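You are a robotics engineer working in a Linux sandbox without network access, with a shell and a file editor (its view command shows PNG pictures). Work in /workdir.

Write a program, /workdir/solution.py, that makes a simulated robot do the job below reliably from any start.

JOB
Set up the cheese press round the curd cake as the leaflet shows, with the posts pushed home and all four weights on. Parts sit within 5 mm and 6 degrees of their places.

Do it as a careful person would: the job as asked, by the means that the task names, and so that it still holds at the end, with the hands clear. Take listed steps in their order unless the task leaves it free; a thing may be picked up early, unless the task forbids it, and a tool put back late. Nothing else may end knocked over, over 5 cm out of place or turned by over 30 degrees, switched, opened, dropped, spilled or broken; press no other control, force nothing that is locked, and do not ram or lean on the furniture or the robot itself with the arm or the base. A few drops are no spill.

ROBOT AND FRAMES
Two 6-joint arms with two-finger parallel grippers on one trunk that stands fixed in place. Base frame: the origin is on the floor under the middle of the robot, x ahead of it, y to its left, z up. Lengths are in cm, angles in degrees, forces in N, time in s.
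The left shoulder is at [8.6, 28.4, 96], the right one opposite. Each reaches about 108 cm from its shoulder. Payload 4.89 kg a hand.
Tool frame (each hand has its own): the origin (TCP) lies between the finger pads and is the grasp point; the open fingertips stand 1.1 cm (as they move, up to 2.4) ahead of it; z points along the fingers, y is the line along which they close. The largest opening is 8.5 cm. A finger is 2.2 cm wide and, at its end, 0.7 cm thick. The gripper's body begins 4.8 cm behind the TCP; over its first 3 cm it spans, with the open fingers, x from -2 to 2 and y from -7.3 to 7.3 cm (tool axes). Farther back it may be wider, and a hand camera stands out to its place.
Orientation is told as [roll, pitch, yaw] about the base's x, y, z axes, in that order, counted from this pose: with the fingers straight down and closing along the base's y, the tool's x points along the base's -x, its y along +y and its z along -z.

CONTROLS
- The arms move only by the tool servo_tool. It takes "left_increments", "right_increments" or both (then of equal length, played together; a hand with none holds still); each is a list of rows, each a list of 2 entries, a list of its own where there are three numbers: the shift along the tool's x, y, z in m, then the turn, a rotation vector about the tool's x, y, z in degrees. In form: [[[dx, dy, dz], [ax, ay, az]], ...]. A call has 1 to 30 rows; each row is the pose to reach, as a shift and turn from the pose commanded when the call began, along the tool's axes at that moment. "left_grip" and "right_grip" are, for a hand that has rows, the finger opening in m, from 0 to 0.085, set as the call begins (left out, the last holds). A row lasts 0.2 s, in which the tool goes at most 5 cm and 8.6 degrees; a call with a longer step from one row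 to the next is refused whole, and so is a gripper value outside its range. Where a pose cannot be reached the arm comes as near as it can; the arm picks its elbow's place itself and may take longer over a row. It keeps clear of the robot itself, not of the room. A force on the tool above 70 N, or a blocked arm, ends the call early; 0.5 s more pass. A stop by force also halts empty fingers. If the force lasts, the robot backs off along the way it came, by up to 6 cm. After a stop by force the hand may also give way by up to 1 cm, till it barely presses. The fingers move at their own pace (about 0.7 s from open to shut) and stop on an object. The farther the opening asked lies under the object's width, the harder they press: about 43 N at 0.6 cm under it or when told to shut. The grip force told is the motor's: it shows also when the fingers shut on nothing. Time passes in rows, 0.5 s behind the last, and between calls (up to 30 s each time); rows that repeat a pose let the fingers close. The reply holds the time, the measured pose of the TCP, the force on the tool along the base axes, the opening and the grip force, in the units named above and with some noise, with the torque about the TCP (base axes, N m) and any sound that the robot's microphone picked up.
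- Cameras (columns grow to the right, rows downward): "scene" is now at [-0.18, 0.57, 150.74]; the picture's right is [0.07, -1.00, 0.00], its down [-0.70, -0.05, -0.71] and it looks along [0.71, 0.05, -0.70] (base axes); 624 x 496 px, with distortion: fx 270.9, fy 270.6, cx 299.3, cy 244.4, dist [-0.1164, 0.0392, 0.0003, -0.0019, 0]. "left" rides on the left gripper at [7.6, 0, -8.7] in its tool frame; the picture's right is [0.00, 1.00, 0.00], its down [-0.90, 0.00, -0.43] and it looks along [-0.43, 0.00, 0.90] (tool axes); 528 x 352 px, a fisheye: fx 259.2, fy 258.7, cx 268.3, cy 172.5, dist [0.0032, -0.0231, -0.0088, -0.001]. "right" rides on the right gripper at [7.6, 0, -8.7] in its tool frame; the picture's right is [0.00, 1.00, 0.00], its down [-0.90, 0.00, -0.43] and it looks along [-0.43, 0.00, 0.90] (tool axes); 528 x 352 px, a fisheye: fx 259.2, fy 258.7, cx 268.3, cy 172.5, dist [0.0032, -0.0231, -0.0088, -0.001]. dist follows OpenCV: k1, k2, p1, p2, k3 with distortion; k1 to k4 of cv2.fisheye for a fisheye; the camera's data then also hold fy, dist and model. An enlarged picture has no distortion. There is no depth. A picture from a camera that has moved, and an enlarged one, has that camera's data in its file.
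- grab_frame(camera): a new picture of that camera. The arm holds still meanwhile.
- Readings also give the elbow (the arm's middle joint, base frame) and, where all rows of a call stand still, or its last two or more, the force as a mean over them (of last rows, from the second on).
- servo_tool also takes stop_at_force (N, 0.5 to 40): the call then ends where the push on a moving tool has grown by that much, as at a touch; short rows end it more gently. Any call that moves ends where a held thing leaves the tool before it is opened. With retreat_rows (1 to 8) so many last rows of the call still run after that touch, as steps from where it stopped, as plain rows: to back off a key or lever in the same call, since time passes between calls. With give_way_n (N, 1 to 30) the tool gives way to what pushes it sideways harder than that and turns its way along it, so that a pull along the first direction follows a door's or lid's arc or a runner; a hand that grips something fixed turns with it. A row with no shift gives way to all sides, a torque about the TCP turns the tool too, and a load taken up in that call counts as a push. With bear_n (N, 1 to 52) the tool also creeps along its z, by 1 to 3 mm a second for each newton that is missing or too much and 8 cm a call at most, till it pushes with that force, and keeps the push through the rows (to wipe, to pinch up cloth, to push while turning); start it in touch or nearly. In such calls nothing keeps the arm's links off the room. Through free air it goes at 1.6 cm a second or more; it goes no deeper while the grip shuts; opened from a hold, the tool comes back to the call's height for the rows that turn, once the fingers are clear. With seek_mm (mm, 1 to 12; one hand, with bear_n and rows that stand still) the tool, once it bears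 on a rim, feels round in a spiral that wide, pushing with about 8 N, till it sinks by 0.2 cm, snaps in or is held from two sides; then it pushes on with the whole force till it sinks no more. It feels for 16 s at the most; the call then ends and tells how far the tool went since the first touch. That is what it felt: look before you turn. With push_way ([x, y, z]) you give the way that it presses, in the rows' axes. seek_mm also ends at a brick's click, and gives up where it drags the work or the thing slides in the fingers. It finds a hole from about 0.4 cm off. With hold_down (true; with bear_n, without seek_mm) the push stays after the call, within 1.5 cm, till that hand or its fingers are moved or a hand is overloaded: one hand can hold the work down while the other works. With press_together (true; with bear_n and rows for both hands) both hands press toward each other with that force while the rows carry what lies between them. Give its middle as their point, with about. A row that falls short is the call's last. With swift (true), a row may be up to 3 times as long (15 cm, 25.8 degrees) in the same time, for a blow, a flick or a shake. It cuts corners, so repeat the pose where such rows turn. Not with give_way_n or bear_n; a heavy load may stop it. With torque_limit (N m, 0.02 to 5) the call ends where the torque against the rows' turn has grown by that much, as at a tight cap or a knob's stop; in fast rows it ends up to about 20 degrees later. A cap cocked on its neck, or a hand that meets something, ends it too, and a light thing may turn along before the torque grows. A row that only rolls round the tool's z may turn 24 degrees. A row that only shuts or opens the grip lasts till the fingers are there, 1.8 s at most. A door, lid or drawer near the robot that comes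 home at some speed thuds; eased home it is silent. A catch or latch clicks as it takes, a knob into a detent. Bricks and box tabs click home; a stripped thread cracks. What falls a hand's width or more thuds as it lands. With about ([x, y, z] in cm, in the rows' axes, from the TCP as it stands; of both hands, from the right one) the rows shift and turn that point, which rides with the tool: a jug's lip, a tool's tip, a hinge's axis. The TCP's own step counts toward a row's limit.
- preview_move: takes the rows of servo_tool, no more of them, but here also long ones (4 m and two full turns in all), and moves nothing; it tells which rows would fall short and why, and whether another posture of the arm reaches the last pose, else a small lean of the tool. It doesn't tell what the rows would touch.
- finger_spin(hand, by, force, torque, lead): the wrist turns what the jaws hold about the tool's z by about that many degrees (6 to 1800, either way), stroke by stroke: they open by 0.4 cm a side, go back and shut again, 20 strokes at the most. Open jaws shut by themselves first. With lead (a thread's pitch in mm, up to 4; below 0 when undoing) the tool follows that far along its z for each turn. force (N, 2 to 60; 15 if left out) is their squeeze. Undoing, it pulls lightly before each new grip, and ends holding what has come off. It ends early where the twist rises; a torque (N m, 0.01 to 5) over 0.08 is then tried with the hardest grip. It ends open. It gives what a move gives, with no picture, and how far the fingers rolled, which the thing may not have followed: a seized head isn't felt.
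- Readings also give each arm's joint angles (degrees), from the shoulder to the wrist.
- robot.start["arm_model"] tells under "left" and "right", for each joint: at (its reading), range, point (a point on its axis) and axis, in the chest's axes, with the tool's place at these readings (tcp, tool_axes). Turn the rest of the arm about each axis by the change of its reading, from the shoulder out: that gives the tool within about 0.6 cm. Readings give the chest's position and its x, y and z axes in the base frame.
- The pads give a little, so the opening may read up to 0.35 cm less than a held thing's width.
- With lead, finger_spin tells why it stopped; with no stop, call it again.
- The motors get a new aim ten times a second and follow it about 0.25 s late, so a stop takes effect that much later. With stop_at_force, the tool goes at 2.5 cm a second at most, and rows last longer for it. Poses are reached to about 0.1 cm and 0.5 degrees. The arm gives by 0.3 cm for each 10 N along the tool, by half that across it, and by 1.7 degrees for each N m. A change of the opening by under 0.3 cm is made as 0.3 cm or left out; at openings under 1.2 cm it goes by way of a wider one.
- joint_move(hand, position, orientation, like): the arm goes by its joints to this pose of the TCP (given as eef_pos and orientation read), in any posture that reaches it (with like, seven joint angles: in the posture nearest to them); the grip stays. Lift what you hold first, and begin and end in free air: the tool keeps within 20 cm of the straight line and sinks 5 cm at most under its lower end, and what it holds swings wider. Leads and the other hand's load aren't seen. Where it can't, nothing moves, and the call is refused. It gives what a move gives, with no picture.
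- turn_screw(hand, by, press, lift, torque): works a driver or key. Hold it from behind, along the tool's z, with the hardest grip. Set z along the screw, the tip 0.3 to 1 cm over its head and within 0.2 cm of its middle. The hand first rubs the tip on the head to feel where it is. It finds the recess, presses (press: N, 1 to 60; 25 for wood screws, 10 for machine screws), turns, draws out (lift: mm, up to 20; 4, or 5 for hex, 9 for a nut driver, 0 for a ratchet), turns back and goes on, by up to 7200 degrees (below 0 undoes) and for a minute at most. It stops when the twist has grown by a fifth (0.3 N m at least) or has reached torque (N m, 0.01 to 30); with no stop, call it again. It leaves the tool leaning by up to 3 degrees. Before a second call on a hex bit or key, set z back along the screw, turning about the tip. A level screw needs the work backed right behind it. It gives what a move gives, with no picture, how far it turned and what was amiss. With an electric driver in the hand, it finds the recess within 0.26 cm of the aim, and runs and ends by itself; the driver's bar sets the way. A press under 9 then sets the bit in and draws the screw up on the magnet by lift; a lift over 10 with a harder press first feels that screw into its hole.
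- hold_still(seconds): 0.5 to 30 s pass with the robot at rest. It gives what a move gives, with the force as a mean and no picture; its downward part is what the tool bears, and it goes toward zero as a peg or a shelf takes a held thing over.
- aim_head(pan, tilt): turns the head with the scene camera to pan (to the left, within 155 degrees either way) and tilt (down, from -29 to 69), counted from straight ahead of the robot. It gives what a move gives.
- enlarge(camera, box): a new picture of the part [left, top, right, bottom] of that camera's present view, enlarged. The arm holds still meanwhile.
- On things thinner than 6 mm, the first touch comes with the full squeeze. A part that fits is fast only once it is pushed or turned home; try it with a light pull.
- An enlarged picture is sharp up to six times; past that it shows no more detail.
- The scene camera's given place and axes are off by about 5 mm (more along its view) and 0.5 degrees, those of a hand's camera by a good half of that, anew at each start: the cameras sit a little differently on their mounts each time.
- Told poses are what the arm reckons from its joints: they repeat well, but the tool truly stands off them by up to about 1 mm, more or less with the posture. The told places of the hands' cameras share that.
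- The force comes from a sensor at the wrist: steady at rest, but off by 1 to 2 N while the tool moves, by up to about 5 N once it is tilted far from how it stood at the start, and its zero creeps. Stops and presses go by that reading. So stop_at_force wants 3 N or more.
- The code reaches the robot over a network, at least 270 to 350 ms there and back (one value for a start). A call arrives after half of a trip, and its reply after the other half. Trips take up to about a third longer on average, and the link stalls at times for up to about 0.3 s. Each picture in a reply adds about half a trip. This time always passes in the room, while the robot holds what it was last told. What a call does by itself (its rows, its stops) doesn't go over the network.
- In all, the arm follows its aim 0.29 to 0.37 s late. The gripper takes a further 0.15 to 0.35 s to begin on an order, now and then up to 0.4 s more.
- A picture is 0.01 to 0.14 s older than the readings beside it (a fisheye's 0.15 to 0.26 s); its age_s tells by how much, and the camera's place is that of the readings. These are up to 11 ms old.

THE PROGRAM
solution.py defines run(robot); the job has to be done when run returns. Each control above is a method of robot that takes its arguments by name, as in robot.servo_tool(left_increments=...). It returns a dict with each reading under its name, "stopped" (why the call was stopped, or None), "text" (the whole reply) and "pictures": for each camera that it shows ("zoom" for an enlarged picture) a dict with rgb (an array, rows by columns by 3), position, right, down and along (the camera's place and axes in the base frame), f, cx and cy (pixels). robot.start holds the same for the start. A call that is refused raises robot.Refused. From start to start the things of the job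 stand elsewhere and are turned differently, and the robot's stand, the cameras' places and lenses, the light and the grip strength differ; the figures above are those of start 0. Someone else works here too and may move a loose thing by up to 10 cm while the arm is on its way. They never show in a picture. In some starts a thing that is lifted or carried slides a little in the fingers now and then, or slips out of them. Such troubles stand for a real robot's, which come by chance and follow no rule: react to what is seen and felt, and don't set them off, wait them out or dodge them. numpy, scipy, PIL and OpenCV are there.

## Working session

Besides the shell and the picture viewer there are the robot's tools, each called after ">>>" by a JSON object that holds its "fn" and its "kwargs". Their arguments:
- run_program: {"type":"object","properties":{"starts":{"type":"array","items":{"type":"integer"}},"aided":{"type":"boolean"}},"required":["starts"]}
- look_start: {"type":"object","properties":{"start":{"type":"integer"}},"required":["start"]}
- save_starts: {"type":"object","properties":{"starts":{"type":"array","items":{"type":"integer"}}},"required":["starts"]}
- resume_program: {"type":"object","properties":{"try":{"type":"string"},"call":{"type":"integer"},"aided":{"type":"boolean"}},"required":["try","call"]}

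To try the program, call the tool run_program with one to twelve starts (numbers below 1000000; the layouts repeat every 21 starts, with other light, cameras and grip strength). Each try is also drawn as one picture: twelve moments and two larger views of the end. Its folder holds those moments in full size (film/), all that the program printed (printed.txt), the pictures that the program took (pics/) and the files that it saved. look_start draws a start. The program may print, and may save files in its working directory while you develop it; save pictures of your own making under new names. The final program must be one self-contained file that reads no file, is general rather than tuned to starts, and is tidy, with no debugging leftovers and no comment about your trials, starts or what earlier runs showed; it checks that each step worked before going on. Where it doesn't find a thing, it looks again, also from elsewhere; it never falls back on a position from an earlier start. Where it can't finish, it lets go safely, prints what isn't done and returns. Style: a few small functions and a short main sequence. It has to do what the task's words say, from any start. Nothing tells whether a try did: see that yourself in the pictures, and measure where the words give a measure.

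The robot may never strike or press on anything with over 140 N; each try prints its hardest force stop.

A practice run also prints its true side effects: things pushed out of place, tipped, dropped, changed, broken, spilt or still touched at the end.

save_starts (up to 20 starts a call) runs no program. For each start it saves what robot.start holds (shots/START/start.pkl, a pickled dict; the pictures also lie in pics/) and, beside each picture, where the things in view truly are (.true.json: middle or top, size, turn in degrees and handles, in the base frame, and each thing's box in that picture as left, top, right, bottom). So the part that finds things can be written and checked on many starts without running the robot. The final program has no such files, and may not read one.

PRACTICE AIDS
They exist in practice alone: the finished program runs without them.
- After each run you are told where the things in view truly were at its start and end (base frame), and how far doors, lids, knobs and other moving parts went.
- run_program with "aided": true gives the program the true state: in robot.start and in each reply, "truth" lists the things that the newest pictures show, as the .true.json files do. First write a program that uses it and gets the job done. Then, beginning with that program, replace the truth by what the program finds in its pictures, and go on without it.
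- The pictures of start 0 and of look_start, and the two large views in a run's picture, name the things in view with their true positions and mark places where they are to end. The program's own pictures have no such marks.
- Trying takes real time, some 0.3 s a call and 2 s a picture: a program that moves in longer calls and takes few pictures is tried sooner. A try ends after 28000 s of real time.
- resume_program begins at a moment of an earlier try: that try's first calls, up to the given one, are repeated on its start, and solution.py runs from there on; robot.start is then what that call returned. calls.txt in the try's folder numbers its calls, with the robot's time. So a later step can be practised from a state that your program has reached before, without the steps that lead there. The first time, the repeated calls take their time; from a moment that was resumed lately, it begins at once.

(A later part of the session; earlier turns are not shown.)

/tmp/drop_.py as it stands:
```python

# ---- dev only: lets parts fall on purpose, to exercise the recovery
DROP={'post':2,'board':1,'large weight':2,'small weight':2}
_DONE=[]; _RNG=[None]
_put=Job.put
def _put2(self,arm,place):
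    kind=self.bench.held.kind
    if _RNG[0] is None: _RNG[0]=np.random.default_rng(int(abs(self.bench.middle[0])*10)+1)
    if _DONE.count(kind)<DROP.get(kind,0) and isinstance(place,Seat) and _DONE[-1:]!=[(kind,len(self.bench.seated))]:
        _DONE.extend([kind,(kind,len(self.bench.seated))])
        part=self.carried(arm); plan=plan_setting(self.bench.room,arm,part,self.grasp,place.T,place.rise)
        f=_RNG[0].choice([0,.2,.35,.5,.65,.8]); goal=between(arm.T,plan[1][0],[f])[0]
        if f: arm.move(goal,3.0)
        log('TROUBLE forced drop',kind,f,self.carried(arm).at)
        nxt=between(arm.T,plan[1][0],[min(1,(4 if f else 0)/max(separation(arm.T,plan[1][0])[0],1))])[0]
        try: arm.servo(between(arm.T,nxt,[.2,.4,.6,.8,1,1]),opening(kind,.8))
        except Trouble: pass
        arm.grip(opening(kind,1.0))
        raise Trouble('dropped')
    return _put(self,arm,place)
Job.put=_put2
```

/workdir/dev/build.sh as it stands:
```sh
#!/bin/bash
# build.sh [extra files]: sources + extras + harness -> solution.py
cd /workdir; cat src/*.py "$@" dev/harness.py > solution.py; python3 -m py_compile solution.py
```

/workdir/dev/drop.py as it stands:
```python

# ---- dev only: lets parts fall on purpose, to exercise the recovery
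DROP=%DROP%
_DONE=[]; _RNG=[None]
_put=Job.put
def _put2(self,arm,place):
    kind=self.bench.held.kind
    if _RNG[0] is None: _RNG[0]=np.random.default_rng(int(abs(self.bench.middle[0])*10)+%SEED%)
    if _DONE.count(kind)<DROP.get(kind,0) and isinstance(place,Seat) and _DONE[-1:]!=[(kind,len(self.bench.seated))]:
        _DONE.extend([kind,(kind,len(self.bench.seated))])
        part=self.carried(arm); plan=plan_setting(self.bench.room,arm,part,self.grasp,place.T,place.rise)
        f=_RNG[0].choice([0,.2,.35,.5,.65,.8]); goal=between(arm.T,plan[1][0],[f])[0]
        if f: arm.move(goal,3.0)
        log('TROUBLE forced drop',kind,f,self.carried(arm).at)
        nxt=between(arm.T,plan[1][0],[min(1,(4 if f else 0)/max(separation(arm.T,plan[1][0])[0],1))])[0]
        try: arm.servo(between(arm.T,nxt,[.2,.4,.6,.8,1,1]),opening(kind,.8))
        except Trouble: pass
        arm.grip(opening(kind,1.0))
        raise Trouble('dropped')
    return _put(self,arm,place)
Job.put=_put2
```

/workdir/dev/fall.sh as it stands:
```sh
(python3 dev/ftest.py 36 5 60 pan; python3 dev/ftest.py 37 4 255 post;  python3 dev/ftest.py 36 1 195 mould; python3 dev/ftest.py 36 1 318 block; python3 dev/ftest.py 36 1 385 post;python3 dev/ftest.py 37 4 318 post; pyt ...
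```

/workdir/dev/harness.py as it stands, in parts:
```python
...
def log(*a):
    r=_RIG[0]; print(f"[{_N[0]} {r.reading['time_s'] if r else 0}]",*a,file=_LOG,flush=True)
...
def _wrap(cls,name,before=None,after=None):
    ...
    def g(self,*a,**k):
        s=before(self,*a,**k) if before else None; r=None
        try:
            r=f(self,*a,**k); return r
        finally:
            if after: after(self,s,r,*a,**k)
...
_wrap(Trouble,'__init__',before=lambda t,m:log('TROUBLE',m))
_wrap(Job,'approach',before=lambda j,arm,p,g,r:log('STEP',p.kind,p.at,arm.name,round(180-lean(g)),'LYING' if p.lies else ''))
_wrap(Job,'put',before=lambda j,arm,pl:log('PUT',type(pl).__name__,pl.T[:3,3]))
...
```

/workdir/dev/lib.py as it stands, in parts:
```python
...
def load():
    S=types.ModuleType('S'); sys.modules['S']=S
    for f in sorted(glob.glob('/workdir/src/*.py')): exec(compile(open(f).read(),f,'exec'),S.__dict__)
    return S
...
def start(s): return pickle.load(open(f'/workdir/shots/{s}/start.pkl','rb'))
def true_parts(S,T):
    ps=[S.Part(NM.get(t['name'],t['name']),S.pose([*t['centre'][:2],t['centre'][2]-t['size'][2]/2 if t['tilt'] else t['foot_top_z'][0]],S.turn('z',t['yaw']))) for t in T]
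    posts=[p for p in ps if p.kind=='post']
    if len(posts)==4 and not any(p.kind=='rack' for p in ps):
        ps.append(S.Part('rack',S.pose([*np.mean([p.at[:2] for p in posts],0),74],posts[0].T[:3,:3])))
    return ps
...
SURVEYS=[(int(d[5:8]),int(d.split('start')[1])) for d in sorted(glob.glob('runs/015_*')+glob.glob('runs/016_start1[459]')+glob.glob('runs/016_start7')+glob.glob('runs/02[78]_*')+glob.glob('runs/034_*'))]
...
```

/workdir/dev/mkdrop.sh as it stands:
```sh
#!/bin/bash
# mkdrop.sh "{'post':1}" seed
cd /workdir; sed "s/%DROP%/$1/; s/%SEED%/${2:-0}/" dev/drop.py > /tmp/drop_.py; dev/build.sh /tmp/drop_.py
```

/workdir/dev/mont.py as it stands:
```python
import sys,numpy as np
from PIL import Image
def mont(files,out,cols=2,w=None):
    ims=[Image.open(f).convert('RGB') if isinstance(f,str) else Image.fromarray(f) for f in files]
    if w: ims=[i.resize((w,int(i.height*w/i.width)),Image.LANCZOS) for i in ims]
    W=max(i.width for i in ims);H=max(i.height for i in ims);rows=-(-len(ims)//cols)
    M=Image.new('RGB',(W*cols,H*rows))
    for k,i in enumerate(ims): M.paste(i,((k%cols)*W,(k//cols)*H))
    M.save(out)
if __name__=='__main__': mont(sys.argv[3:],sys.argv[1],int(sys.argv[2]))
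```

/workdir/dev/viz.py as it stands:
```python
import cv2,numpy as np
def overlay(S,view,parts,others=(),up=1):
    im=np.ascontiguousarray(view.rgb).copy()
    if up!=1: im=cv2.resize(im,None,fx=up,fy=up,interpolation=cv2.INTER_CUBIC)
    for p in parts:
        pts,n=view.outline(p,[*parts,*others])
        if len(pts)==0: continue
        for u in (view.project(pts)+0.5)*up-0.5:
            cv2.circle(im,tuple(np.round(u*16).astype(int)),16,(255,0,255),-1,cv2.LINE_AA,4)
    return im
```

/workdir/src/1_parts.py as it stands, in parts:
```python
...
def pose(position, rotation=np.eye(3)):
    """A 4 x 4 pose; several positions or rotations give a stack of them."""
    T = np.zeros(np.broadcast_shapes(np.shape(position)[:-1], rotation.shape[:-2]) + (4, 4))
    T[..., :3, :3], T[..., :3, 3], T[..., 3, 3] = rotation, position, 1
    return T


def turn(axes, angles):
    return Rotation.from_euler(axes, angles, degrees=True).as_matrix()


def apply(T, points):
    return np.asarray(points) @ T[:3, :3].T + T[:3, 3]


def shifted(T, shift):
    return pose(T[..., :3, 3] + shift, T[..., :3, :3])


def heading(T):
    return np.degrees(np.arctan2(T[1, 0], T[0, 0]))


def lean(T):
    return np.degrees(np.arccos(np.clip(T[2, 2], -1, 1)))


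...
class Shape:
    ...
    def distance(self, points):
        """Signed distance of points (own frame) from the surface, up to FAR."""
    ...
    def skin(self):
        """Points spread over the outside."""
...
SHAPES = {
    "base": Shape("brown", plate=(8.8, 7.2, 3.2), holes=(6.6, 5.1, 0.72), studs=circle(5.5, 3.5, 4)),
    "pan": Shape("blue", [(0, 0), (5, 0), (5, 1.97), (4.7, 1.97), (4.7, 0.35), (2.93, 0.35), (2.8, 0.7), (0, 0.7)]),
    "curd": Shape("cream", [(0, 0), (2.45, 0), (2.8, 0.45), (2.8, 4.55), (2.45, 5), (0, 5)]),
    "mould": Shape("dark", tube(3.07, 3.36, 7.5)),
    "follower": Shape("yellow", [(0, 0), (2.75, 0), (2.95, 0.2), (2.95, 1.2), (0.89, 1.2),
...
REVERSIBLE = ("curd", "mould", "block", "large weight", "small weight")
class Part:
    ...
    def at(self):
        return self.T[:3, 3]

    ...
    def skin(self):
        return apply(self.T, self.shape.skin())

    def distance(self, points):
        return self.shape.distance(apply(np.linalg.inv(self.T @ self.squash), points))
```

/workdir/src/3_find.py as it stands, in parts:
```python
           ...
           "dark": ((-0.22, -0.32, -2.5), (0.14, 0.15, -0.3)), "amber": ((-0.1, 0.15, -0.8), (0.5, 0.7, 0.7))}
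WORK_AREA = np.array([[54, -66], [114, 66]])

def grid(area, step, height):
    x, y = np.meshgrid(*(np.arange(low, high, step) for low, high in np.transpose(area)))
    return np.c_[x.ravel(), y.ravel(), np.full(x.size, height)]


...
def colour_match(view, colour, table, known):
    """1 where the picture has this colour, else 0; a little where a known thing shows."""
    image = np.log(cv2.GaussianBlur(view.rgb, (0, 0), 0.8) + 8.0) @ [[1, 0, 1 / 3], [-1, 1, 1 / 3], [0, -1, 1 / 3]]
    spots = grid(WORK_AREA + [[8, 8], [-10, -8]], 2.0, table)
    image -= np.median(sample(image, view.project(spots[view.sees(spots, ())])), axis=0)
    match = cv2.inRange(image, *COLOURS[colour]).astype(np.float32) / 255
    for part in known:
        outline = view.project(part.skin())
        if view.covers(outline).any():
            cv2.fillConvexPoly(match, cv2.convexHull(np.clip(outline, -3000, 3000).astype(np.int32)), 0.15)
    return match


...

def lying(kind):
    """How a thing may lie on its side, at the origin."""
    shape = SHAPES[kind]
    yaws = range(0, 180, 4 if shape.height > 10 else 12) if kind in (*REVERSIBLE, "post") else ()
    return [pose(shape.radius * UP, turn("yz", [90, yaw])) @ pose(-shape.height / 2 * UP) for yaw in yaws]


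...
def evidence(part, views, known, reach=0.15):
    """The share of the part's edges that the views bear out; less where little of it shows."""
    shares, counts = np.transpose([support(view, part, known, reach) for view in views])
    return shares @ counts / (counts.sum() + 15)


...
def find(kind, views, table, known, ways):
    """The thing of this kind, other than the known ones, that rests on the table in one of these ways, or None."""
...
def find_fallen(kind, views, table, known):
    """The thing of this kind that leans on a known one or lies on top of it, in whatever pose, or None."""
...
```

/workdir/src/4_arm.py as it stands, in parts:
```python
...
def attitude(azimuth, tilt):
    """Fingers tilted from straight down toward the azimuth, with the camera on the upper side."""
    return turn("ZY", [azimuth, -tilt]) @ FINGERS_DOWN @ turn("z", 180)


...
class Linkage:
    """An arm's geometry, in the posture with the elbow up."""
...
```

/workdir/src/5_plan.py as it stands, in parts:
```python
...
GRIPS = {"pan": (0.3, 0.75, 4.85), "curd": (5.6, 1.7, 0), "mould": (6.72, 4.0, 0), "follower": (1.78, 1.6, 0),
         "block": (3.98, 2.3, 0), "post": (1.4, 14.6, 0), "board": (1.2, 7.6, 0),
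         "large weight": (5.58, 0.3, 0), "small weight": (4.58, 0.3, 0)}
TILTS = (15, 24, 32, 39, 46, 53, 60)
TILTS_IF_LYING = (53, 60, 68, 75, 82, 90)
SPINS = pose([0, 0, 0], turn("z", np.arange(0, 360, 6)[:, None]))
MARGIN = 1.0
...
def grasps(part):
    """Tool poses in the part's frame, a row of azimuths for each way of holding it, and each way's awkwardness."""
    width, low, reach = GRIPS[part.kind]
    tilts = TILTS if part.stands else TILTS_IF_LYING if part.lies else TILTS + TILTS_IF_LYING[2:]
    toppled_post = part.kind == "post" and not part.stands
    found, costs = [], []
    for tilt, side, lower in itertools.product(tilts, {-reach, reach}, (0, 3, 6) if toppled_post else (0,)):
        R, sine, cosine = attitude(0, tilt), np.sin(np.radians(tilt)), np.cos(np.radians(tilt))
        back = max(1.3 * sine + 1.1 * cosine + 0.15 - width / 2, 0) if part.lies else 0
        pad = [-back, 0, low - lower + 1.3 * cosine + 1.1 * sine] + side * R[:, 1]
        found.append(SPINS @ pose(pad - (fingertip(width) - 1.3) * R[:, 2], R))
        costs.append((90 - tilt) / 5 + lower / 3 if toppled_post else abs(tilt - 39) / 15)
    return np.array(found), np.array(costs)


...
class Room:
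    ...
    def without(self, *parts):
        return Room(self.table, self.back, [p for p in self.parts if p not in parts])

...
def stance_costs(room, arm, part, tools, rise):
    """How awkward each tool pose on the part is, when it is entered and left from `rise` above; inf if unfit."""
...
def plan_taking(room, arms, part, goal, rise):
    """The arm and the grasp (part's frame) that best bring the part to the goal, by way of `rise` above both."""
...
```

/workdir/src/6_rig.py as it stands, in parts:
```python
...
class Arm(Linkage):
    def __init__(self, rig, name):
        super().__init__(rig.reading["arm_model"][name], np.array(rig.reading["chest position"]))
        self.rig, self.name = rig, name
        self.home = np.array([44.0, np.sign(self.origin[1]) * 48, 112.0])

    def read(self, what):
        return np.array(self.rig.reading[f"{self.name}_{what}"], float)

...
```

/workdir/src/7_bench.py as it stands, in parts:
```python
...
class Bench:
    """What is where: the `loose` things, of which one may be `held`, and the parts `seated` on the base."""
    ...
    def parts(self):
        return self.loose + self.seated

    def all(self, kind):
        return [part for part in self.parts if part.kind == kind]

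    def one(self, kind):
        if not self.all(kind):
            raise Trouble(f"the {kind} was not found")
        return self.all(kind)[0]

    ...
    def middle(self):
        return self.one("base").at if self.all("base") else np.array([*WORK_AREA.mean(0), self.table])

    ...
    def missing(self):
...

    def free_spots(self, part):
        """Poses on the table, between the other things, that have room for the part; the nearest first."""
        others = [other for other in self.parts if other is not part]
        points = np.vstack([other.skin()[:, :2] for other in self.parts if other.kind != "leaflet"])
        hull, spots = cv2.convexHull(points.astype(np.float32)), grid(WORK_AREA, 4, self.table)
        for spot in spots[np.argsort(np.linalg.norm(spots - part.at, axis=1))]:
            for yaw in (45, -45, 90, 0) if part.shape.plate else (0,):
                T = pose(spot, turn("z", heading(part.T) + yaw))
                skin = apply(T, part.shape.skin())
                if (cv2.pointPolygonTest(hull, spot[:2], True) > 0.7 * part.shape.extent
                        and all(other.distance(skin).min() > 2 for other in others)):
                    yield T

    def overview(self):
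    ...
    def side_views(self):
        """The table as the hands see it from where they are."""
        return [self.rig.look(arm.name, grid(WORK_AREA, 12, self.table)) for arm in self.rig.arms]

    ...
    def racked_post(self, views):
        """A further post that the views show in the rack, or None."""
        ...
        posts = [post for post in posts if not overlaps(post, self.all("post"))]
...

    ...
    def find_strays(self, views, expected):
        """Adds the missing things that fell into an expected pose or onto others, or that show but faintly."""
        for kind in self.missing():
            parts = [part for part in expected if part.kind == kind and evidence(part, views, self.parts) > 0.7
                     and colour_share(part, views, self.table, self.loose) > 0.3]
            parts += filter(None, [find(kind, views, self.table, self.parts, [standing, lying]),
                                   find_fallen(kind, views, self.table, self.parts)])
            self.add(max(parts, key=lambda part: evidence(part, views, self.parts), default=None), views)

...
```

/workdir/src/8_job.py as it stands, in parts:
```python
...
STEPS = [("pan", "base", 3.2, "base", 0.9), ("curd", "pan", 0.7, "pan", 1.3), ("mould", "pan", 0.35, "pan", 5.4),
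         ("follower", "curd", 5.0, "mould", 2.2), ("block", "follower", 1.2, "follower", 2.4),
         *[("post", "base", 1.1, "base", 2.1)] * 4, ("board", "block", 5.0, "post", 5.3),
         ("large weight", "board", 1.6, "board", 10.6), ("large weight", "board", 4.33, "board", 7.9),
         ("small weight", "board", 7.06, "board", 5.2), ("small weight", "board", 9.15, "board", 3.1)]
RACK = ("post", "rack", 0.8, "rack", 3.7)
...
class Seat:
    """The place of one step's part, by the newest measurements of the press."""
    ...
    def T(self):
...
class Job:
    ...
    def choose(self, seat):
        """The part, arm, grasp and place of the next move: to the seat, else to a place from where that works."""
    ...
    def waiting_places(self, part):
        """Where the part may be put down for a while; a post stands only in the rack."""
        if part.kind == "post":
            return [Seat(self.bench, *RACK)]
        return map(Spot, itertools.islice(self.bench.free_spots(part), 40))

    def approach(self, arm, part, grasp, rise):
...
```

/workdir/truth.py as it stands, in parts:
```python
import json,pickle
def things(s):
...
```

```bash
cd /workdir && cat > dev/ptest.py <<'E'
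from lib import *
import time
S=load()
LEAF={0:(102,11),1:(106,1),2:(106.5,2),3:(102,1),4:(107,-3),5:(111,-8),6:(99.5,-22),7:(108,-10),8:(104,6),9:(105,-9),10:(107,-6),11:(107,-4),12:(102,2),13:(109,-6),14:(106,-11),15:(111,3),16:(109,-9),17:(108,4),18:(109,-2),19:(108,0)}
mode=sys.argv[1]; res=[]
for s in map(int,sys.argv[2:]):
  for rep in range(3):
    rng=np.random.default_rng(s*10+rep)
    st=start(s); parts=true_parts(S,things(s))
    R=S.turn('y',-58); parts.append(S.Part('leaflet',S.pose(np.array([*LEAF[s],74])+15.3*R[:,0],R)))
    rig=types.SimpleNamespace(arms=[S.Linkage(st['arm_model'][h],np.array(st['chest position'])) for h in('left','right')])
    b=S.Bench(rig); b.loose=parts; job=S.Job.__new__(S.Job); job.rig,job.bench=rig,b
    n={'post':5+rng.integers(4),'top':10+rng.integers(4),'near':10+rng.integers(4)}[mode]
    for step in S.STEPS[:n]:
        seat=S.Seat(b,*step); p=min((p for p in b.loose if p.kind==seat.kind),key=lambda p:p.at[0]); p.T=seat.T; b.loose.remove(p); b.seated.append(p)
    seat=S.Seat(b,*S.STEPS[n]); p=min((p for p in b.loose if p.kind==seat.kind),key=lambda p:p.at[0]); at0=p.at.copy()
    for q in [q for q in b.loose if q.kind==p.kind and q is not p]: q.kind='other'
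    others=[q for q in b.parts if q is not p]
    while True:
        if mode=='post':
            m=at0+rng.uniform(0,.6)*(b.middle-at0); a=rng.uniform(0,360); R=S.turn('yz',[90,a])
            p.T=S.pose([*(m[:2]+rng.normal(0,2,2)),74.7],R)
        elif mode=='top': p.T=b.one('board').T@S.pose([rng.uniform(-7.5,7.5),rng.uniform(-6,6),1.6])
        else: p.T=b.one('base').T@S.pose([rng.uniform(-16,16),rng.uniform(-15,15),0])
        if all(q.distance(p.skin()).min()>(-.1 if q.kind=='board' and mode=='top' else .1) and p.distance(q.skin()).min()>-.1 for q in others) and np.linalg.norm((p.at-b.middle)[:2])>3.6 and p.middle[0]>60: break
    t=time.time(); out=''
    for k in range(3):
        try: q,arm,g,place=job.choose(seat)
        except S.Trouble: out+='FAIL'; break
        out+=f"{'LR'[rig.arms.index(arm)]}{180-S.lean(g):.0f}/{g[2,3]:.0f} "
        if place is seat: break
        q.T=place.T; out+='relay '
    res.append('FAIL' not in out)
    if 'FAIL' in out or 'relay' in out: print(s,rep,n,(p.middle-b.middle).round(),p.T[:2,2].round(1),out,round(time.time()-t),flush=True)
print(mode,sum(res),len(res))
E
(python3 dev/ptest.py post 0 1 2 3 4 5 6 7 8 9 > /tmp/pa &  python3 dev/ptest.py post 10 11 12 13 14 15 16 17 18 19 > /tmp/pb; wait; cat /tmp/pa /tmp/pb)
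```

```text
0 0 8 [ 3. 20.  1.] [1. 0.] FAIL 2
0 2 8 [10. 28.  1.] [0.8 0.5] FAIL 2
1 1 5 [ 6. 25.  1.] [1.  0.2] FAIL 2
1 2 7 [ 8. 32.  1.] [0.7 0.7] FAIL 2
2 0 8 [16. 26.  1.] [0.7 0.7] FAIL 2
2 1 6 [ 9. 23.  1.] [0.8 0.5] FAIL 2
4 0 7 [11. 17.  1.] [0.9 0.4] FAIL 2
4 2 5 [11. 27.  1.] [ 0.9 -0.4] FAIL 2
5 0 8 [15. 29.  1.] [ 1.  -0.2] FAIL 2
5 2 8 [13. 34.  1.] [1. 0.] FAIL 1
6 0 5 [ 7. 17.  1.] [ 1.  -0.1] FAIL 2
6 1 6 [10. 12.  1.] [ 0.9 -0.3] FAIL 2
6 2 6 [ 3. 18.  1.] [ 0.7 -0.7] FAIL 2
7 0 7 [17. 26.  1.] [ 1.  -0.2] FAIL 2
7 2 8 [14. 26.  1.] [0.9 0.3] FAIL 2
8 2 7 [ 9. 28.  1.] [ 1.  -0.1] FAIL 2
post 14 30
11 2 5 [ 8. 28.  1.] [1.  0.1] FAIL 2
12 2 8 [13. 20.  1.] [0.9 0.5] FAIL 2
13 2 8 [14. 12.  1.] [ 0.7 -0.7] FAIL 2
14 0 7 [ 7. 37.  1.] [0.7 0.7] FAIL 2
14 1 6 [-2. 32.  1.] [ 0.9 -0.4] FAIL 2
14 2 5 [ 3. 26.  1.] [0.6 0.8] FAIL 2
16 0 5 [17. 27.  1.] [1.  0.1] FAIL 1
16 1 8 [22. 22.  1.] [ 0.9 -0.3] FAIL 2
16 2 7 [12. 12.  1.] [ 0.4 -0.9] FAIL 2
17 0 8 [16. 21.  1.] [ 1.  -0.2] FAIL 2
18 0 5 [-0. 27.  1.] [ 1.  -0.2] FAIL 2
19 2 8 [ 3. 42.  1.] [0.8 0.6] FAIL 2
post 18 30
```

```bash
cd /workdir && (timeout 550 python3 dev/ptest.py top 0 1 2 3 4 5 6 7 > /tmp/pa &  timeout 550 python3 dev/ptest.py near 10 11 12 13 14 15 16 17 > /tmp/pb; wait; cat /tmp/pa /tmp/pb)
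```

```text
0 2 11 [ 5.  3. 18.] [0. 0.] FAIL 15
2 2 11 [ 6. -1. 18.] [0. 0.] FAIL 22
5 0 13 [ 6. -1. 18.] [0. 0.] FAIL 7
6 0 11 [ 5.  3. 18.] [0. 0.] FAIL 20
top 20 24
11 0 12 [11.  8.  1.] [0. 0.] FAIL 16
13 2 10 [11. -8.  1.] [0. 0.] FAIL 13
16 0 11 [15. -2.  1.] [0. 0.] FAIL 18
16 1 12 [9. 5. 1.] [0. 0.] FAIL 6
near 20 24
```

```bash
cd /workdir && python3 - <<'E'
def sub(f,a,b,n=1):
    s=open(f).read(); assert s.count(a)>=1,(f,a); open(f,'w').write(s.replace(a,b,n))
f='src/3_find.py'
sub(f,'''def lying(kind):
    """How a thing may lie on its side, at the origin."""
    shape = SHAPES[kind]
    yaws = range(0, 180, 4 if shape.height > 10 else 12) if kind in (*REVERSIBLE, "post") else ()
''','''def lying(kind, yaws=None):
    """How a thing may lie on its side, at the origin."""
    shape = SHAPES[kind]
    yaws = yaws or (range(0, 180, 4) if kind == "post" else range(0, 180, 12) if kind in REVERSIBLE else ())
''')
sub(f,'WORK_AREA = np.array([[54, -66], [114, 66]])','WORK_AREA = np.array([[54, -72], [114, 72]])')
sub(f,'WORK_AREA + [[8, 8], [-10, -8]]','WORK_AREA + [[8, 14], [-10, -14]]')
f='src/5_plan.py'
sub(f,'''TILTS_IF_LYING = (53, 60, 68, 75, 82, 90)
''','''TILTS_IF_FALLEN = (39, 53, 60, 68, 75, 82, 90, 105, 125)
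''')
sub(f,'''    tilts = TILTS if part.stands else TILTS_IF_LYING if part.lies else TILTS + TILTS_IF_LYING[2:]
    toppled_post = part.kind == "post" and not part.stands
    found, costs = [], []
    for tilt, side, lower in itertools.product(tilts, {-reach, reach}, (0, 3, 6) if toppled_post else (0,)):
        R, sine, cosine = attitude(0, tilt), np.sin(np.radians(tilt)), np.cos(np.radians(tilt))
''','''    fallen_post = part.kind == "post" and not part.stands
    found, costs = [], []
    for tilt, side, lower in itertools.product(TILTS if part.stands else TILTS_IF_FALLEN, {-reach, reach},
                                               (0, 3, 7, 11) if fallen_post else (0,)):
        R, sine, cosine = attitude(0, tilt), np.sin(np.radians(tilt)), abs(np.cos(np.radians(tilt)))
''')
sub(f,'''(90 - tilt) / 5 + lower / 3 if toppled_post else''','''abs(tilt - 90) / 5 + lower / 3 if fallen_post else''')
f='src/7_bench.py'
sub(f,'''        for spot in spots[np.argsort(np.linalg.norm(spots - part.at, axis=1))]:
            for yaw in (45, -45, 90, 0) if part.shape.plate else (0,):
                T = pose(spot, turn("z", heading(part.T) + yaw))
                skin = apply(T, part.shape.skin())
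                if (cv2.pointPolygonTest(hull, spot[:2], True) > 0.7 * part.shape.extent
                        and all(other.distance(skin).min() > 2 for other in others)):
                    yield T
''','''        yaws = heading(part.T) + np.array([45, -45, 90, 0] if part.shape.plate else [0])
        rests = lying("post", (110, -110)) if part.kind == "post" else pose([0, 0, 0], turn("z", yaws[:, None]))
        for spot, rest in itertools.product(spots[np.argsort(np.linalg.norm(spots - part.middle, axis=1))], rests):
            skin = apply(rest, part.shape.skin()) + spot
            if (cv2.pointPolygonTest(hull, spot[:2], True) > 0.7 * max(part.shape.extent, 4)
                    and all(other.distance(skin).min() > 2 for other in others)):
                yield shifted(rest, spot)
''')
sub(f,'grid(WORK_AREA, 12, self.table)','grid(WORK_AREA + [0, 6], 12, self.table)')
f='src/8_job.py'
sub(f,'''        """Where the part may be put down for a while; a post stands only in the rack."""
        if part.kind == "post":
            return [Seat(self.bench, *RACK)]
        return map(Spot, itertools.islice(self.bench.free_spots(part), 40))
''','''        """Where the part may be put down for a while."""
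        if part.kind == "post" and self.bench.all("rack"):
            yield Seat(self.bench, *RACK)
        yield from map(Spot, itertools.islice(self.bench.free_spots(part), 40))
''')
E
(timeout 570 python3 dev/ptest.py post 0 1 2 3 4 5 > /tmp/pa &  timeout 570 python3 dev/ptest.py post 14 15 16 17 18 19 > /tmp/pb; wait; cat /tmp/pa /tmp/pb)
```

```text
0 0 8 [ 3. 20.  1.] [1. 0.] FAIL 60
0 2 8 [ 8. 28.  1.] [-0.3  0.9] L90/9 relay L82/16  12
1 1 5 [ 6. 25.  1.] [1.  0.2] FAIL 26
1 2 7 [ 8. 32.  1.] [0.7 0.7] FAIL 30
2 0 8 [16. 26.  1.] [0.7 0.7] FAIL 77
2 1 6 [-2. 24.  1.] [-0.3  0.9] L90/5 relay L68/10  24
4 0 7 [10. 18.  1.] [-0.3  0.9] L90/9 relay L82/16  10
4 2 5 [14. 26.  1.] [-0.3 -0.9] L90/13 relay L82/16  9
5 0 8 [15. 29.  1.] [ 1.  -0.2] FAIL 70
5 2 8 [13. 34.  1.] [1. 0.] FAIL 64
post 12 18
14 0 7 [-2. 26.  1.] [-0.3  0.9] L105/13 relay L68/14  39
14 1 6 [ 2. 30.  1.] [-0.3 -0.9] L105/16 relay L75/16  10
14 2 5 [-14.  -6.   1.] [-0.3  0.9] R125/5 relay R75/16  34
16 0 5 [17. 27.  1.] [1.  0.1] FAIL 58
16 1 8 [22. 22.  1.] [ 0.9 -0.3] FAIL 54
16 2 7 [12. 12.  1.] [ 0.4 -0.9] FAIL 22
17 0 8 [15. 23.  1.] [-0.3 -0.9] L90/5 relay L90/16  11
18 0 5 [ 0. 21.  1.] [-0.3 -0.9] L105/13 relay L68/17  12
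19 2 8 [ 5. 41.  1.] [-0.3  0.9] L105/13 relay L82/16  9
post 15 18
```

```bash
cd /workdir && python3 - <<'E'
s=open('dev/ptest.py').read()
s=s[:s.index("    t=time.time(); out=''")]+'''    if (s,rep) not in ((0,0),(1,1),(1,2),(5,0),(16,2),(16,0)): continue
    room=b.room.without(p); L,C=S.grasps(p); print(s,rep,p.middle.round(),'back',b.room.back)
    for arm in rig.arms:
        ok=[(k,np.isfinite(S.stance_costs(room,arm,p,p.T@l,7)).sum().item()) for k,l in enumerate(L)]
        print('  take',[(S.TILTS_IF_FALLEN[k//4],k%4,n) for k,n in ok if n])
    spots=list(job.waiting_places(p))[1:]
    print('  spots',len(spots),[(S.Part('post',x.T).middle[:2].round().tolist(),S.plan_taking(b.room,rig.arms,p,x.T,7) is not None,S.plan_taking(room,rig.arms,S.Part('post',x.T),seat.T,7) is not None) for x in spots[:40:5]])
'''
open('/tmp/pt2.py','w').write('import sys; sys.path.insert(0,"/workdir/dev")\n'+s)
E
python3 /tmp/pt2.py post 0 1 5 16
```

```text
0 0 [89. 27. 75.] back 105.87013632284152
  take []
  take []
  spots 32 [([90.0, 28.0], False, True), ([90.0, 32.0], False, True), ([82.0, 28.0], False, True), ([78.0, 24.0], False, True), ([74.0, 32.0], False, True), ([70.0, 16.0], False, True), ([74.0, -16.0], False, True)]
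1 1 [94. 32. 75.] back 101.97013632284151
  take [(82, 3, 2), (90, 3, 1), (105, 2, 2), (105, 3, 3), (125, 2, 1), (125, 3, 2)]
  take []
  spots 12 [([94.0, 32.0], False, True), ([94.0, 24.0], False, True), ([74.0, 0.0], False, True)]
1 2 [95. 38. 75.] back 101.97013632284151
  take []
  take []
  spots 14 [([98.0, 36.0], False, False), ([98.0, 32.0], False, False), ([78.0, 20.0], False, True)]
5 0 [102.  22.  75.] back 108.67013632284151
  take [(125, 1, 1), (125, 2, 1), (125, 3, 1)]
  take []
  spots 40 [([102.0, 24.0], False, True), ([98.0, 24.0], False, True), ([102.0, 16.0], False, False), ([94.0, 24.0], False, True), ([94.0, 16.0], False, True), ([106.0, 12.0], False, False), ([90.0, 16.0], False, True), ([106.0, 8.0], False, False)]
16 0 [104.  24.  75.] back 109.27817459305201
  take []
  take []
  spots 30 [([106.0, 24.0], False, False), ([110.0, 20.0], False, False), ([106.0, 12.0], False, False), ([102.0, 4.0], False, True), ([98.0, 0.0], False, True), ([78.0, -12.0], False, True)]
16 2 [99.  9. 75.] back 109.27817459305201
  take [(105, 3, 2), (125, 0, 1), (125, 1, 2), (125, 2, 4), (125, 3, 5)]
  take []
  spots 10 [([98.0, 8.0], False, True), ([74.0, -8.0], False, True)]
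```

```bash
cd /workdir && cp -r src bak/src_038pre; cat dev/stest.py; python3 -c "
import sys; sys.path.insert(0,'dev')
from lib import *
print(SURVEYS)"
```

```text
from lib import *
import time
# stest.py [hard] [starts] : offline survey on stored pictures; 'hard' adds camera and light errors
S=load(); args=sys.argv[1:]; hard=[a for a in args if a.startswith('hard')]; only=[int(a) for a in args if a.isdigit()]
cv2.setNumThreads(1)
def one(run,st):
    vs,mounts=survey_views(S,run,st,final=False)
    if hard:
        rng=np.random.default_rng([st,int(hard[0][4:] or 0)])
        for c in mounts:
            k=1 if c=='scene' else .6
            E=S.pose(rng.normal(0,[.3,.3,.6])*k,S.turn('xyz',rng.normal(0,.45*k,3)*[1.5,1,1]))
            gain=np.exp(rng.normal(0,.15)+rng.normal(0,.04,3)); gamma=np.exp(rng.normal(0,.12)); blur=rng.uniform(.3,1.2); noise=rng.uniform(0,4)
            for v in vs:
                if v.rec['camera']==c:
                    v.told=v.told@E
                    v.rgb=np.clip(cv2.GaussianBlur(((v.rgb/140.)**gamma*140*gain).astype(np.float32),(0,0),blur)+rng.normal(0,noise,v.rgb.shape),0,255).astype(np.uint8)
    class A:
        def __init__(s,n): s.name=n; s.T=np.eye(4); s.home=np.zeros(3)
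        def __getattr__(s,n): return lambda *a,**k:None
    class R:
        arms=[A('left'),A('right')]
        def aim_head(s,*a): pass
    R.mounts=mounts
    b=S.Bench(R()); b.overview=lambda:vs[:3]; b.tour=lambda arm:vs[3:6] if arm.name=='left' else vs[6:9]; b.side_views=lambda:vs[9:11]
    t=time.process_time()
    try: b.survey()
    except S.Trouble as e: print(st,'TROUBLE',e); return
    tp=[p for p in true_parts(S,things(st%21)) if p.kind not in('leaflet','saucer')]; errs=[]
    for p in b.parts:
        e=[p.middle[:2]-q.middle[:2] for q in tp if q.kind==p.kind]
        if e: errs.append((np.linalg.norm(e,axis=1).min().round(2).item(),p.kind))
    ev=[S.evidence(p,vs,b.parts) for p in b.parts if p.kind!='leaflet']
    bad=b.missing() or max(errs)[0]>.4 or np.mean(ev)<.85
    print(st,'BAD' if bad else '',b.missing() or '',max(errs),f"ev {np.mean(ev):.2f} {min(ev):.2f} table {b.table:.2f} {time.process_time()-t:.0f}s",flush=True)
for run,st in SURVEYS:
    if not only or st in only: one(run,st)
[(15, 2), (15, 3), (15, 5), (15, 6), (16, 14), (16, 15), (16, 19), (16, 7), (27, 0), (27, 10), (28, 1), (28, 11), (28, 17), (28, 4), (28, 8), (28, 9), (34, 12), (34, 13), (34, 16), (34, 18), (34, 23), (34, 40)]
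```

```bash
cd /workdir && (OMP_NUM_THREADS=1 OPENBLAS_NUM_THREADS=1 python3 dev/stest.py hard5 2 3 5 6 14 15 19 7 0 10 1 > /tmp/sa 2>&1 & OMP_NUM_THREADS=1 OPENBLAS_NUM_THREADS=1 python3 dev/stest.py hard5 11 17 4 8 9 12 13 16 18 23 40 > /tmp/sb 2>&1; wait; cat /tmp/sa /tmp/sb)
```

```text
Still running in the background as job /tmp/bash_jobs.1000/a5ac953510c6 (pid 8594).
```

```bash
cd /workdir && cat /tmp/sa /tmp/sb; python3 - <<'E'
s=open('dev/harness.py').read()
s+='''_wrap(Bench,'find_strays',before=lambda b,*a,**k:(list(b.loose),b.missing(),_tm.process_time()),after=lambda b,s,r,views,*a,**k:s[1] and log('sought heights',[(p.kind,p.middle.round(1).tolist(),round(lean(p.T)),round(evidence(p,views,b.parts),2).item()) for p in b.loose if p not in s[0]],'MISSING',b.missing(),round(_tm.process_time()-s[2])))
'''
s=s.replace("'LYING' if p.lies else ''","'' if p.stands else f'LYING {lean(p.T):.0f}'")
open('dev/harness.py','w').write(s)
E
dev/mkdrop.sh "{'post':2,'board':1,'large weight':2,'small weight':2}" 1
```

```text
2   (0.16, 'post') ev 0.93 0.88 table 73.76 68s
3   (0.16, 'mould') ev 0.90 0.81 table 73.80 99s
5   (0.23, 'large weight') ev 0.93 0.86 table 73.83 82s
6   (0.25, 'small weight') ev 0.94 0.89 table 73.91 68s
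14   (0.17, 'post') ev 0.94 0.89 table 73.87 70s
15   (0.11, 'curd') ev 0.91 0.83 table 73.94 46s
19   (0.13, 'small weight') ev 0.94 0.87 table 73.99 45s
7   (0.31, 'small weight') ev 0.90 0.80 table 73.75 59s
0   (0.12, 'large weight') ev 0.94 0.87 table 73.86 31s
10   (0.13, 'post') ev 0.93 0.79 table 74.01 36s
1   (0.19, 'mould') ev 0.92 0.84 table 73.86 31s
11   (0.19, 'small weight') ev 0.93 0.88 table 73.96 67s
17   (0.13, 'follower') ev 0.93 0.87 table 73.98 75s
4   (0.18, 'post') ev 0.93 0.86 table 74.01 75s
8   (0.14, 'small weight') ev 0.93 0.87 table 73.92 70s
9   (0.12, 'post') ev 0.93 0.87 table 74.02 60s
12   (0.16, 'small weight') ev 0.94 0.89 table 73.99 69s
13   (0.17, 'small weight') ev 0.95 0.92 table 73.88 30s
16   (0.17, 'small weight') ev 0.93 0.86 table 73.91 43s
18   (0.14, 'block') ev 0.93 0.88 table 73.83 26s
23   (0.17, 'small weight') ev 0.93 0.87 table 74.00 31s
40   (0.22, 'small weight') ev 0.91 0.82 table 74.02 38s
```

```bash
cd /workdir && python3 - <<'E'
def sub(f,a,b,n=1):
    s=open(f).read(); assert s.count(a)>=1,(f,a); open(f,'w').write(s.replace(a,b,n))
f='src/7_bench.py'
sub(f,'''            parts += filter(None, [find(kind, views, self.table, self.parts, [standing, lying]),
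                                   find_fallen(kind, views, self.table, self.parts)])
''','''            parts += filter(None, [kind == "post" and self.racked_post(views),
                                   find(kind, views, self.table, self.parts, [standing, lying]),
                                   kind in GRIPS and find_fallen(kind, views, self.table, self.parts)])
''')
E
dev/mkdrop.sh "{'post':2,'board':1,'large weight':2,'small weight':2}" 1
```

```text
(no output)
```

>>> {"fn": "run_program", "kwargs": {"starts": [4,7,9,10], "aided": true}}

```text
start 4: the program ran to its end; ended at 2005 s after 878 calls; force stops 0; side effects: press weight was dropped, not set down; press board was dropped, not set down; press weight was dropped, not set down; picture: runs/038_start4/film.png
truly, at the start (base frame, cm): press base middle [80.1, -6.5, 76.0], turned -93.0 degrees; whey pan middle [70.0, 11.6, 75.0], turned 95.0 degrees; curd cake middle [93.6, 17.8, 76.9], turned -104.0 degrees; cheese mould middle [69.5, 35.5, 77.7], turned -126.0 degrees; follower middle [66.7, 0.8, 75.8], turned -70.0 degrees; pusher block middle [97.5, -8.8, 76.5], turned 74.0 degrees; top board middle [93.4, -34.7, 80.1], turned -82.0 degrees; large weight middle [74.8, -30.3, 75.4], turned 89.0 degrees; large weight middle [62.5, -18.7, 75.4], turned -139.0 degrees; small weight middle [77.0, -38.1, 75.0], turned 117.0 degrees; small weight middle [78.7, -22.4, 75.0], turned -171.0 degrees; press post middle [84.5, 37.0, 84.4], turned -102.0 degrees; press post middle [90.3, 35.8, 84.4], turned -102.0 degrees; press post middle [83.2, 31.1, 84.4], turned -102.0 degrees; press post middle [89.1, 29.9, 84.4], turned -102.0 degrees
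truly, at the end (base frame, cm): press base middle [80.1, -6.5, 76.0], turned -93.0 degrees; whey pan middle [80.2, -6.5, 78.2], turned 81.0 degrees; curd cake middle [80.2, -6.5, 80.4], turned -126.0 degrees; cheese mould middle [80.2, -6.5, 81.3], turned -159.0 degrees; follower middle [80.3, -6.5, 84.7], turned -79.0 degrees; top board middle [80.1, -6.5, 95.2], turned -93.0 degrees; large weight middle [80.0, -6.5, 94.8], turned 134.0 degrees; large weight middle [80.1, -6.5, 92.0], turned -138.0 degrees; small weight middle [80.1, -6.4, 97.2], turned 143.0 degrees; small weight middle [80.1, -6.5, 99.3], turned -163.0 degrees; press post middle [84.8, -13.4, 84.6], turned -130.0 degrees; press post middle [74.6, -12.8, 84.6], turned -135.0 degrees; press post middle [85.6, -0.2, 84.6], turned -171.0 degrees; press post middle [75.4, 0.4, 84.6], turned -124.0 degrees
Trouble with the post: dropped.
Trouble with the post: dropped.
Trouble with the post: the post does not sit in its place.
Trouble with the board: dropped.
Trouble with the large weight: dropped.
Trouble with the large weight: dropped.
Trouble with the small weight: dropped.
Trouble with the small weight: dropped.
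The cheese press is set up.

start 7: the program ran to its end; ended at 2270 s after 915 calls; force stops 0; side effects: press weight was dropped, not set down; press weight was dropped, not set down; press weight was dropped, not set down; picture: runs/038_start7/film.png
truly, at the start (base frame, cm): press base middle [79.6, -8.5, 76.0], turned -99.0 degrees; whey pan middle [97.4, -3.3, 75.0], turned -12.0 degrees; curd cake middle [98.2, 31.4, 76.5], turned -64.0 degrees; cheese mould middle [70.4, 23.6, 77.7], turned -39.0 degrees; follower middle [64.6, 1.2, 75.8], turned -57.0 degrees; pusher block middle [75.1, 11.0, 76.5], turned -116.0 degrees; top board middle [89.4, -31.3, 80.1], turned 30.0 degrees; large weight middle [82.4, -46.3, 75.4], turned 0.0 degrees; large weight middle [71.8, -30.3, 75.4], turned 8.0 degrees; small weight middle [75.4, -62.5, 75.0], turned 114.0 degrees; small weight middle [80.5, -55.2, 75.0], turned -99.0 degrees; press post middle [80.0, 29.6, 84.4], turned -84.0 degrees; press post middle [86.0, 30.3, 84.4], turned -84.0 degrees; press post middle [80.7, 23.7, 84.4], turned -84.0 degrees; press post middle [86.7, 24.4, 84.4], turned -84.0 degrees
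truly, at the end (base frame, cm): press base middle [79.6, -8.5, 76.0], turned -99.0 degrees; whey pan middle [79.6, -8.5, 78.2], turned -17.0 degrees; curd cake middle [79.6, -8.5, 80.4], turned -91.0 degrees; cheese mould middle [79.6, -8.6, 81.3], turned -58.0 degrees; follower middle [79.7, -8.5, 84.7], turned -66.0 degrees; pusher block middle [79.6, -8.5, 86.6], turned -131.0 degrees; top board middle [79.7, -8.5, 95.2], turned 81.0 degrees; large weight middle [79.7, -8.5, 94.8], turned 38.0 degrees; large weight middle [79.6, -8.5, 92.0], turned 22.0 degrees; small weight middle [79.7, -8.5, 97.2], turned 149.0 degrees; small weight middle [79.7, -8.5, 99.3], turned -66.0 degrees; press post middle [85.7, -2.8, 84.6], turned -123.0 degrees; press post middle [75.6, -1.2, 84.6], turned -105.0 degrees; press post middle [83.7, -15.8, 84.6], turned 130.0 degrees; press post middle [73.6, -14.3, 84.6], turned -111.0 degrees
Trouble with the post: dropped.
Trouble with the post: the post lies the other way round.
Trouble with the post: the post lies the other way round.
Trouble with the post: the post is not where it was seen.
Trouble with the post: dropped.
Trouble with the board: dropped.
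Trouble with the large weight: dropped.
Trouble with the large weight: dropped.
Trouble with the small weight: dropped.
Trouble with the small weight: the small weight is not where it was seen.
Trouble with the small weight: dropped.
The cheese press is set up.

start 9: the program ran to its end; ended at 1104 s after 483 calls; force stops 0; side effects: press post on the floor; picture: runs/038_start9/film.png
truly, at the start (base frame, cm): press base middle [78.0, 1.1, 76.0], turned -92.0 degrees; whey pan middle [70.6, 17.9, 75.0], turned -91.0 degrees; curd cake middle [95.6, 8.6, 76.5], turned -36.0 degrees; cheese mould middle [73.5, 30.6, 77.7], turned 108.0 degrees; follower middle [72.3, -14.8, 75.8], turned 98.0 degrees; pusher block middle [66.1, 5.3, 76.5], turned 28.0 degrees; top board middle [90.1, -32.4, 80.1], turned -88.0 degrees; large weight middle [93.7, -3.4, 75.4], turned 53.0 degrees; large weight middle [67.5, -24.5, 75.4], turned 126.0 degrees; small weight middle [95.7, -17.9, 75.0], turned -50.0 degrees; small weight middle [94.7, -46.9, 75.0], turned -64.0 degrees; press post middle [80.9, 46.3, 84.4], turned -91.0 degrees; press post middle [86.9, 46.3, 84.4], turned -91.0 degrees; press post middle [80.8, 40.3, 84.4], turned -91.0 degrees; press post middle [86.8, 40.3, 84.4], turned -91.0 degrees
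truly, at the end (base frame, cm): press base middle [78.0, 1.1, 76.0], turned -92.0 degrees; whey pan middle [78.0, 1.0, 78.2], turned -97.0 degrees; cheese mould middle [78.1, 1.0, 81.3], turned 88.0 degrees; follower middle [78.0, 1.0, 84.7], turned 108.0 degrees; pusher block middle [78.0, 1.0, 86.6], turned 19.0 degrees; top board middle [90.1, -32.4, 80.1], turned -88.0 degrees; large weight middle [93.7, -3.4, 75.4], turned 53.0 degrees; large weight middle [67.5, -24.5, 75.4], turned 126.0 degrees; small weight middle [95.7, -17.9, 75.0], turned -50.0 degrees; small weight middle [94.7, -46.9, 75.0], turned -64.0 degrees; press post middle [83.4, 7.5, 84.6], turned -123.0 degrees; press post middle [82.9, -5.7, 84.6], turned -130.0 degrees; press post middle [47.9, 19.6, 0.7], turned 118.0 degrees; press post middle [87.3, 24.6, 84.3], turned -95.0 degrees
Trouble with the post: dropped.
Trouble with the post: dropped.
Trouble with the post: the post is not where it was seen.
Trouble with the post: the post is not where it was seen.
Trouble with the post: the post is not where it was seen.
Trouble with the post: the post is not where it was seen.
Trouble with the post: the post is not where it was seen.
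Trouble with the post: the post is not where it was seen.
Stopped: the post could not be put in its place.
Not done: post, post, board, large weight, large weight, small weight, small weight.

start 10: the program ran to its end; ended at 1972 s after 833 calls; force stops 0; side effects: press weight was dropped, not set down; press weight was dropped, not set down; press board was dropped, not set down; picture: runs/038_start10/film.png
truly, at the start (base frame, cm): press base middle [90.1, 3.2, 76.0], turned -54.0 degrees; whey pan middle [67.9, 21.9, 75.0], turned 94.0 degrees; curd cake middle [83.4, 20.4, 77.2], turned -141.0 degrees; cheese mould middle [68.3, 40.6, 77.7], turned 46.0 degrees; follower middle [71.5, -5.1, 75.8], turned -83.0 degrees; pusher block middle [66.3, 11.4, 76.5], turned -149.0 degrees; top board middle [90.1, -23.8, 80.1], turned -94.0 degrees; large weight middle [75.6, -21.5, 75.4], turned -108.0 degrees; large weight middle [73.9, -33.1, 75.4], turned -95.0 degrees; small weight middle [66.1, -33.2, 75.0], turned 10.0 degrees; small weight middle [71.2, -48.0, 75.0], turned -26.0 degrees; press post middle [85.8, 40.5, 84.4], turned -109.0 degrees; press post middle [91.5, 38.6, 84.4], turned -109.0 degrees; press post middle [83.8, 34.8, 84.4], turned -109.0 degrees; press post middle [89.5, 32.9, 84.4], turned -109.0 degrees; post rack middle [87.7, 36.7, 76.2], turned -109.0 degrees
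truly, at the end (base frame, cm): press base middle [90.1, 3.2, 76.0], turned -54.0 degrees; whey pan middle [90.1, 3.2, 78.2], turned 77.0 degrees; curd cake middle [90.1, 3.2, 80.4], turned -148.0 degrees; cheese mould middle [90.2, 3.3, 81.3], turned 16.0 degrees; follower middle [90.2, 3.4, 84.7], turned -72.0 degrees; pusher block middle [90.2, 3.4, 86.6], turned -161.0 degrees; top board middle [90.1, 3.2, 95.2], turned -55.0 degrees; large weight middle [90.1, 3.1, 92.0], turned -91.0 degrees; large weight middle [90.2, 3.2, 94.8], turned -45.0 degrees; small weight middle [90.1, 3.2, 99.3], turned 53.0 degrees; small weight middle [90.0, 3.2, 97.2], turned 15.0 degrees; press post middle [90.4, 11.5, 84.6], turned -75.0 degrees; press post middle [82.1, 5.6, 84.6], turned -132.0 degrees; press post middle [98.1, 0.8, 84.6], turned 27.0 degrees; press post middle [89.8, -5.1, 84.6], turned -138.0 degrees
Trouble with the post: dropped.
Trouble with the post: dropped.
Trouble with the board: dropped.
Trouble with the large weight: the right arm did not get to its goal: stopped in row 10 (right hand): the held thing left the tool; the commanded pose is now the measured one.
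Trouble with the large weight: dropped.
Trouble with the large weight: dropped.
Trouble with the small weight: dropped.
Trouble with the small weight: dropped.
The cheese press is set up.
```

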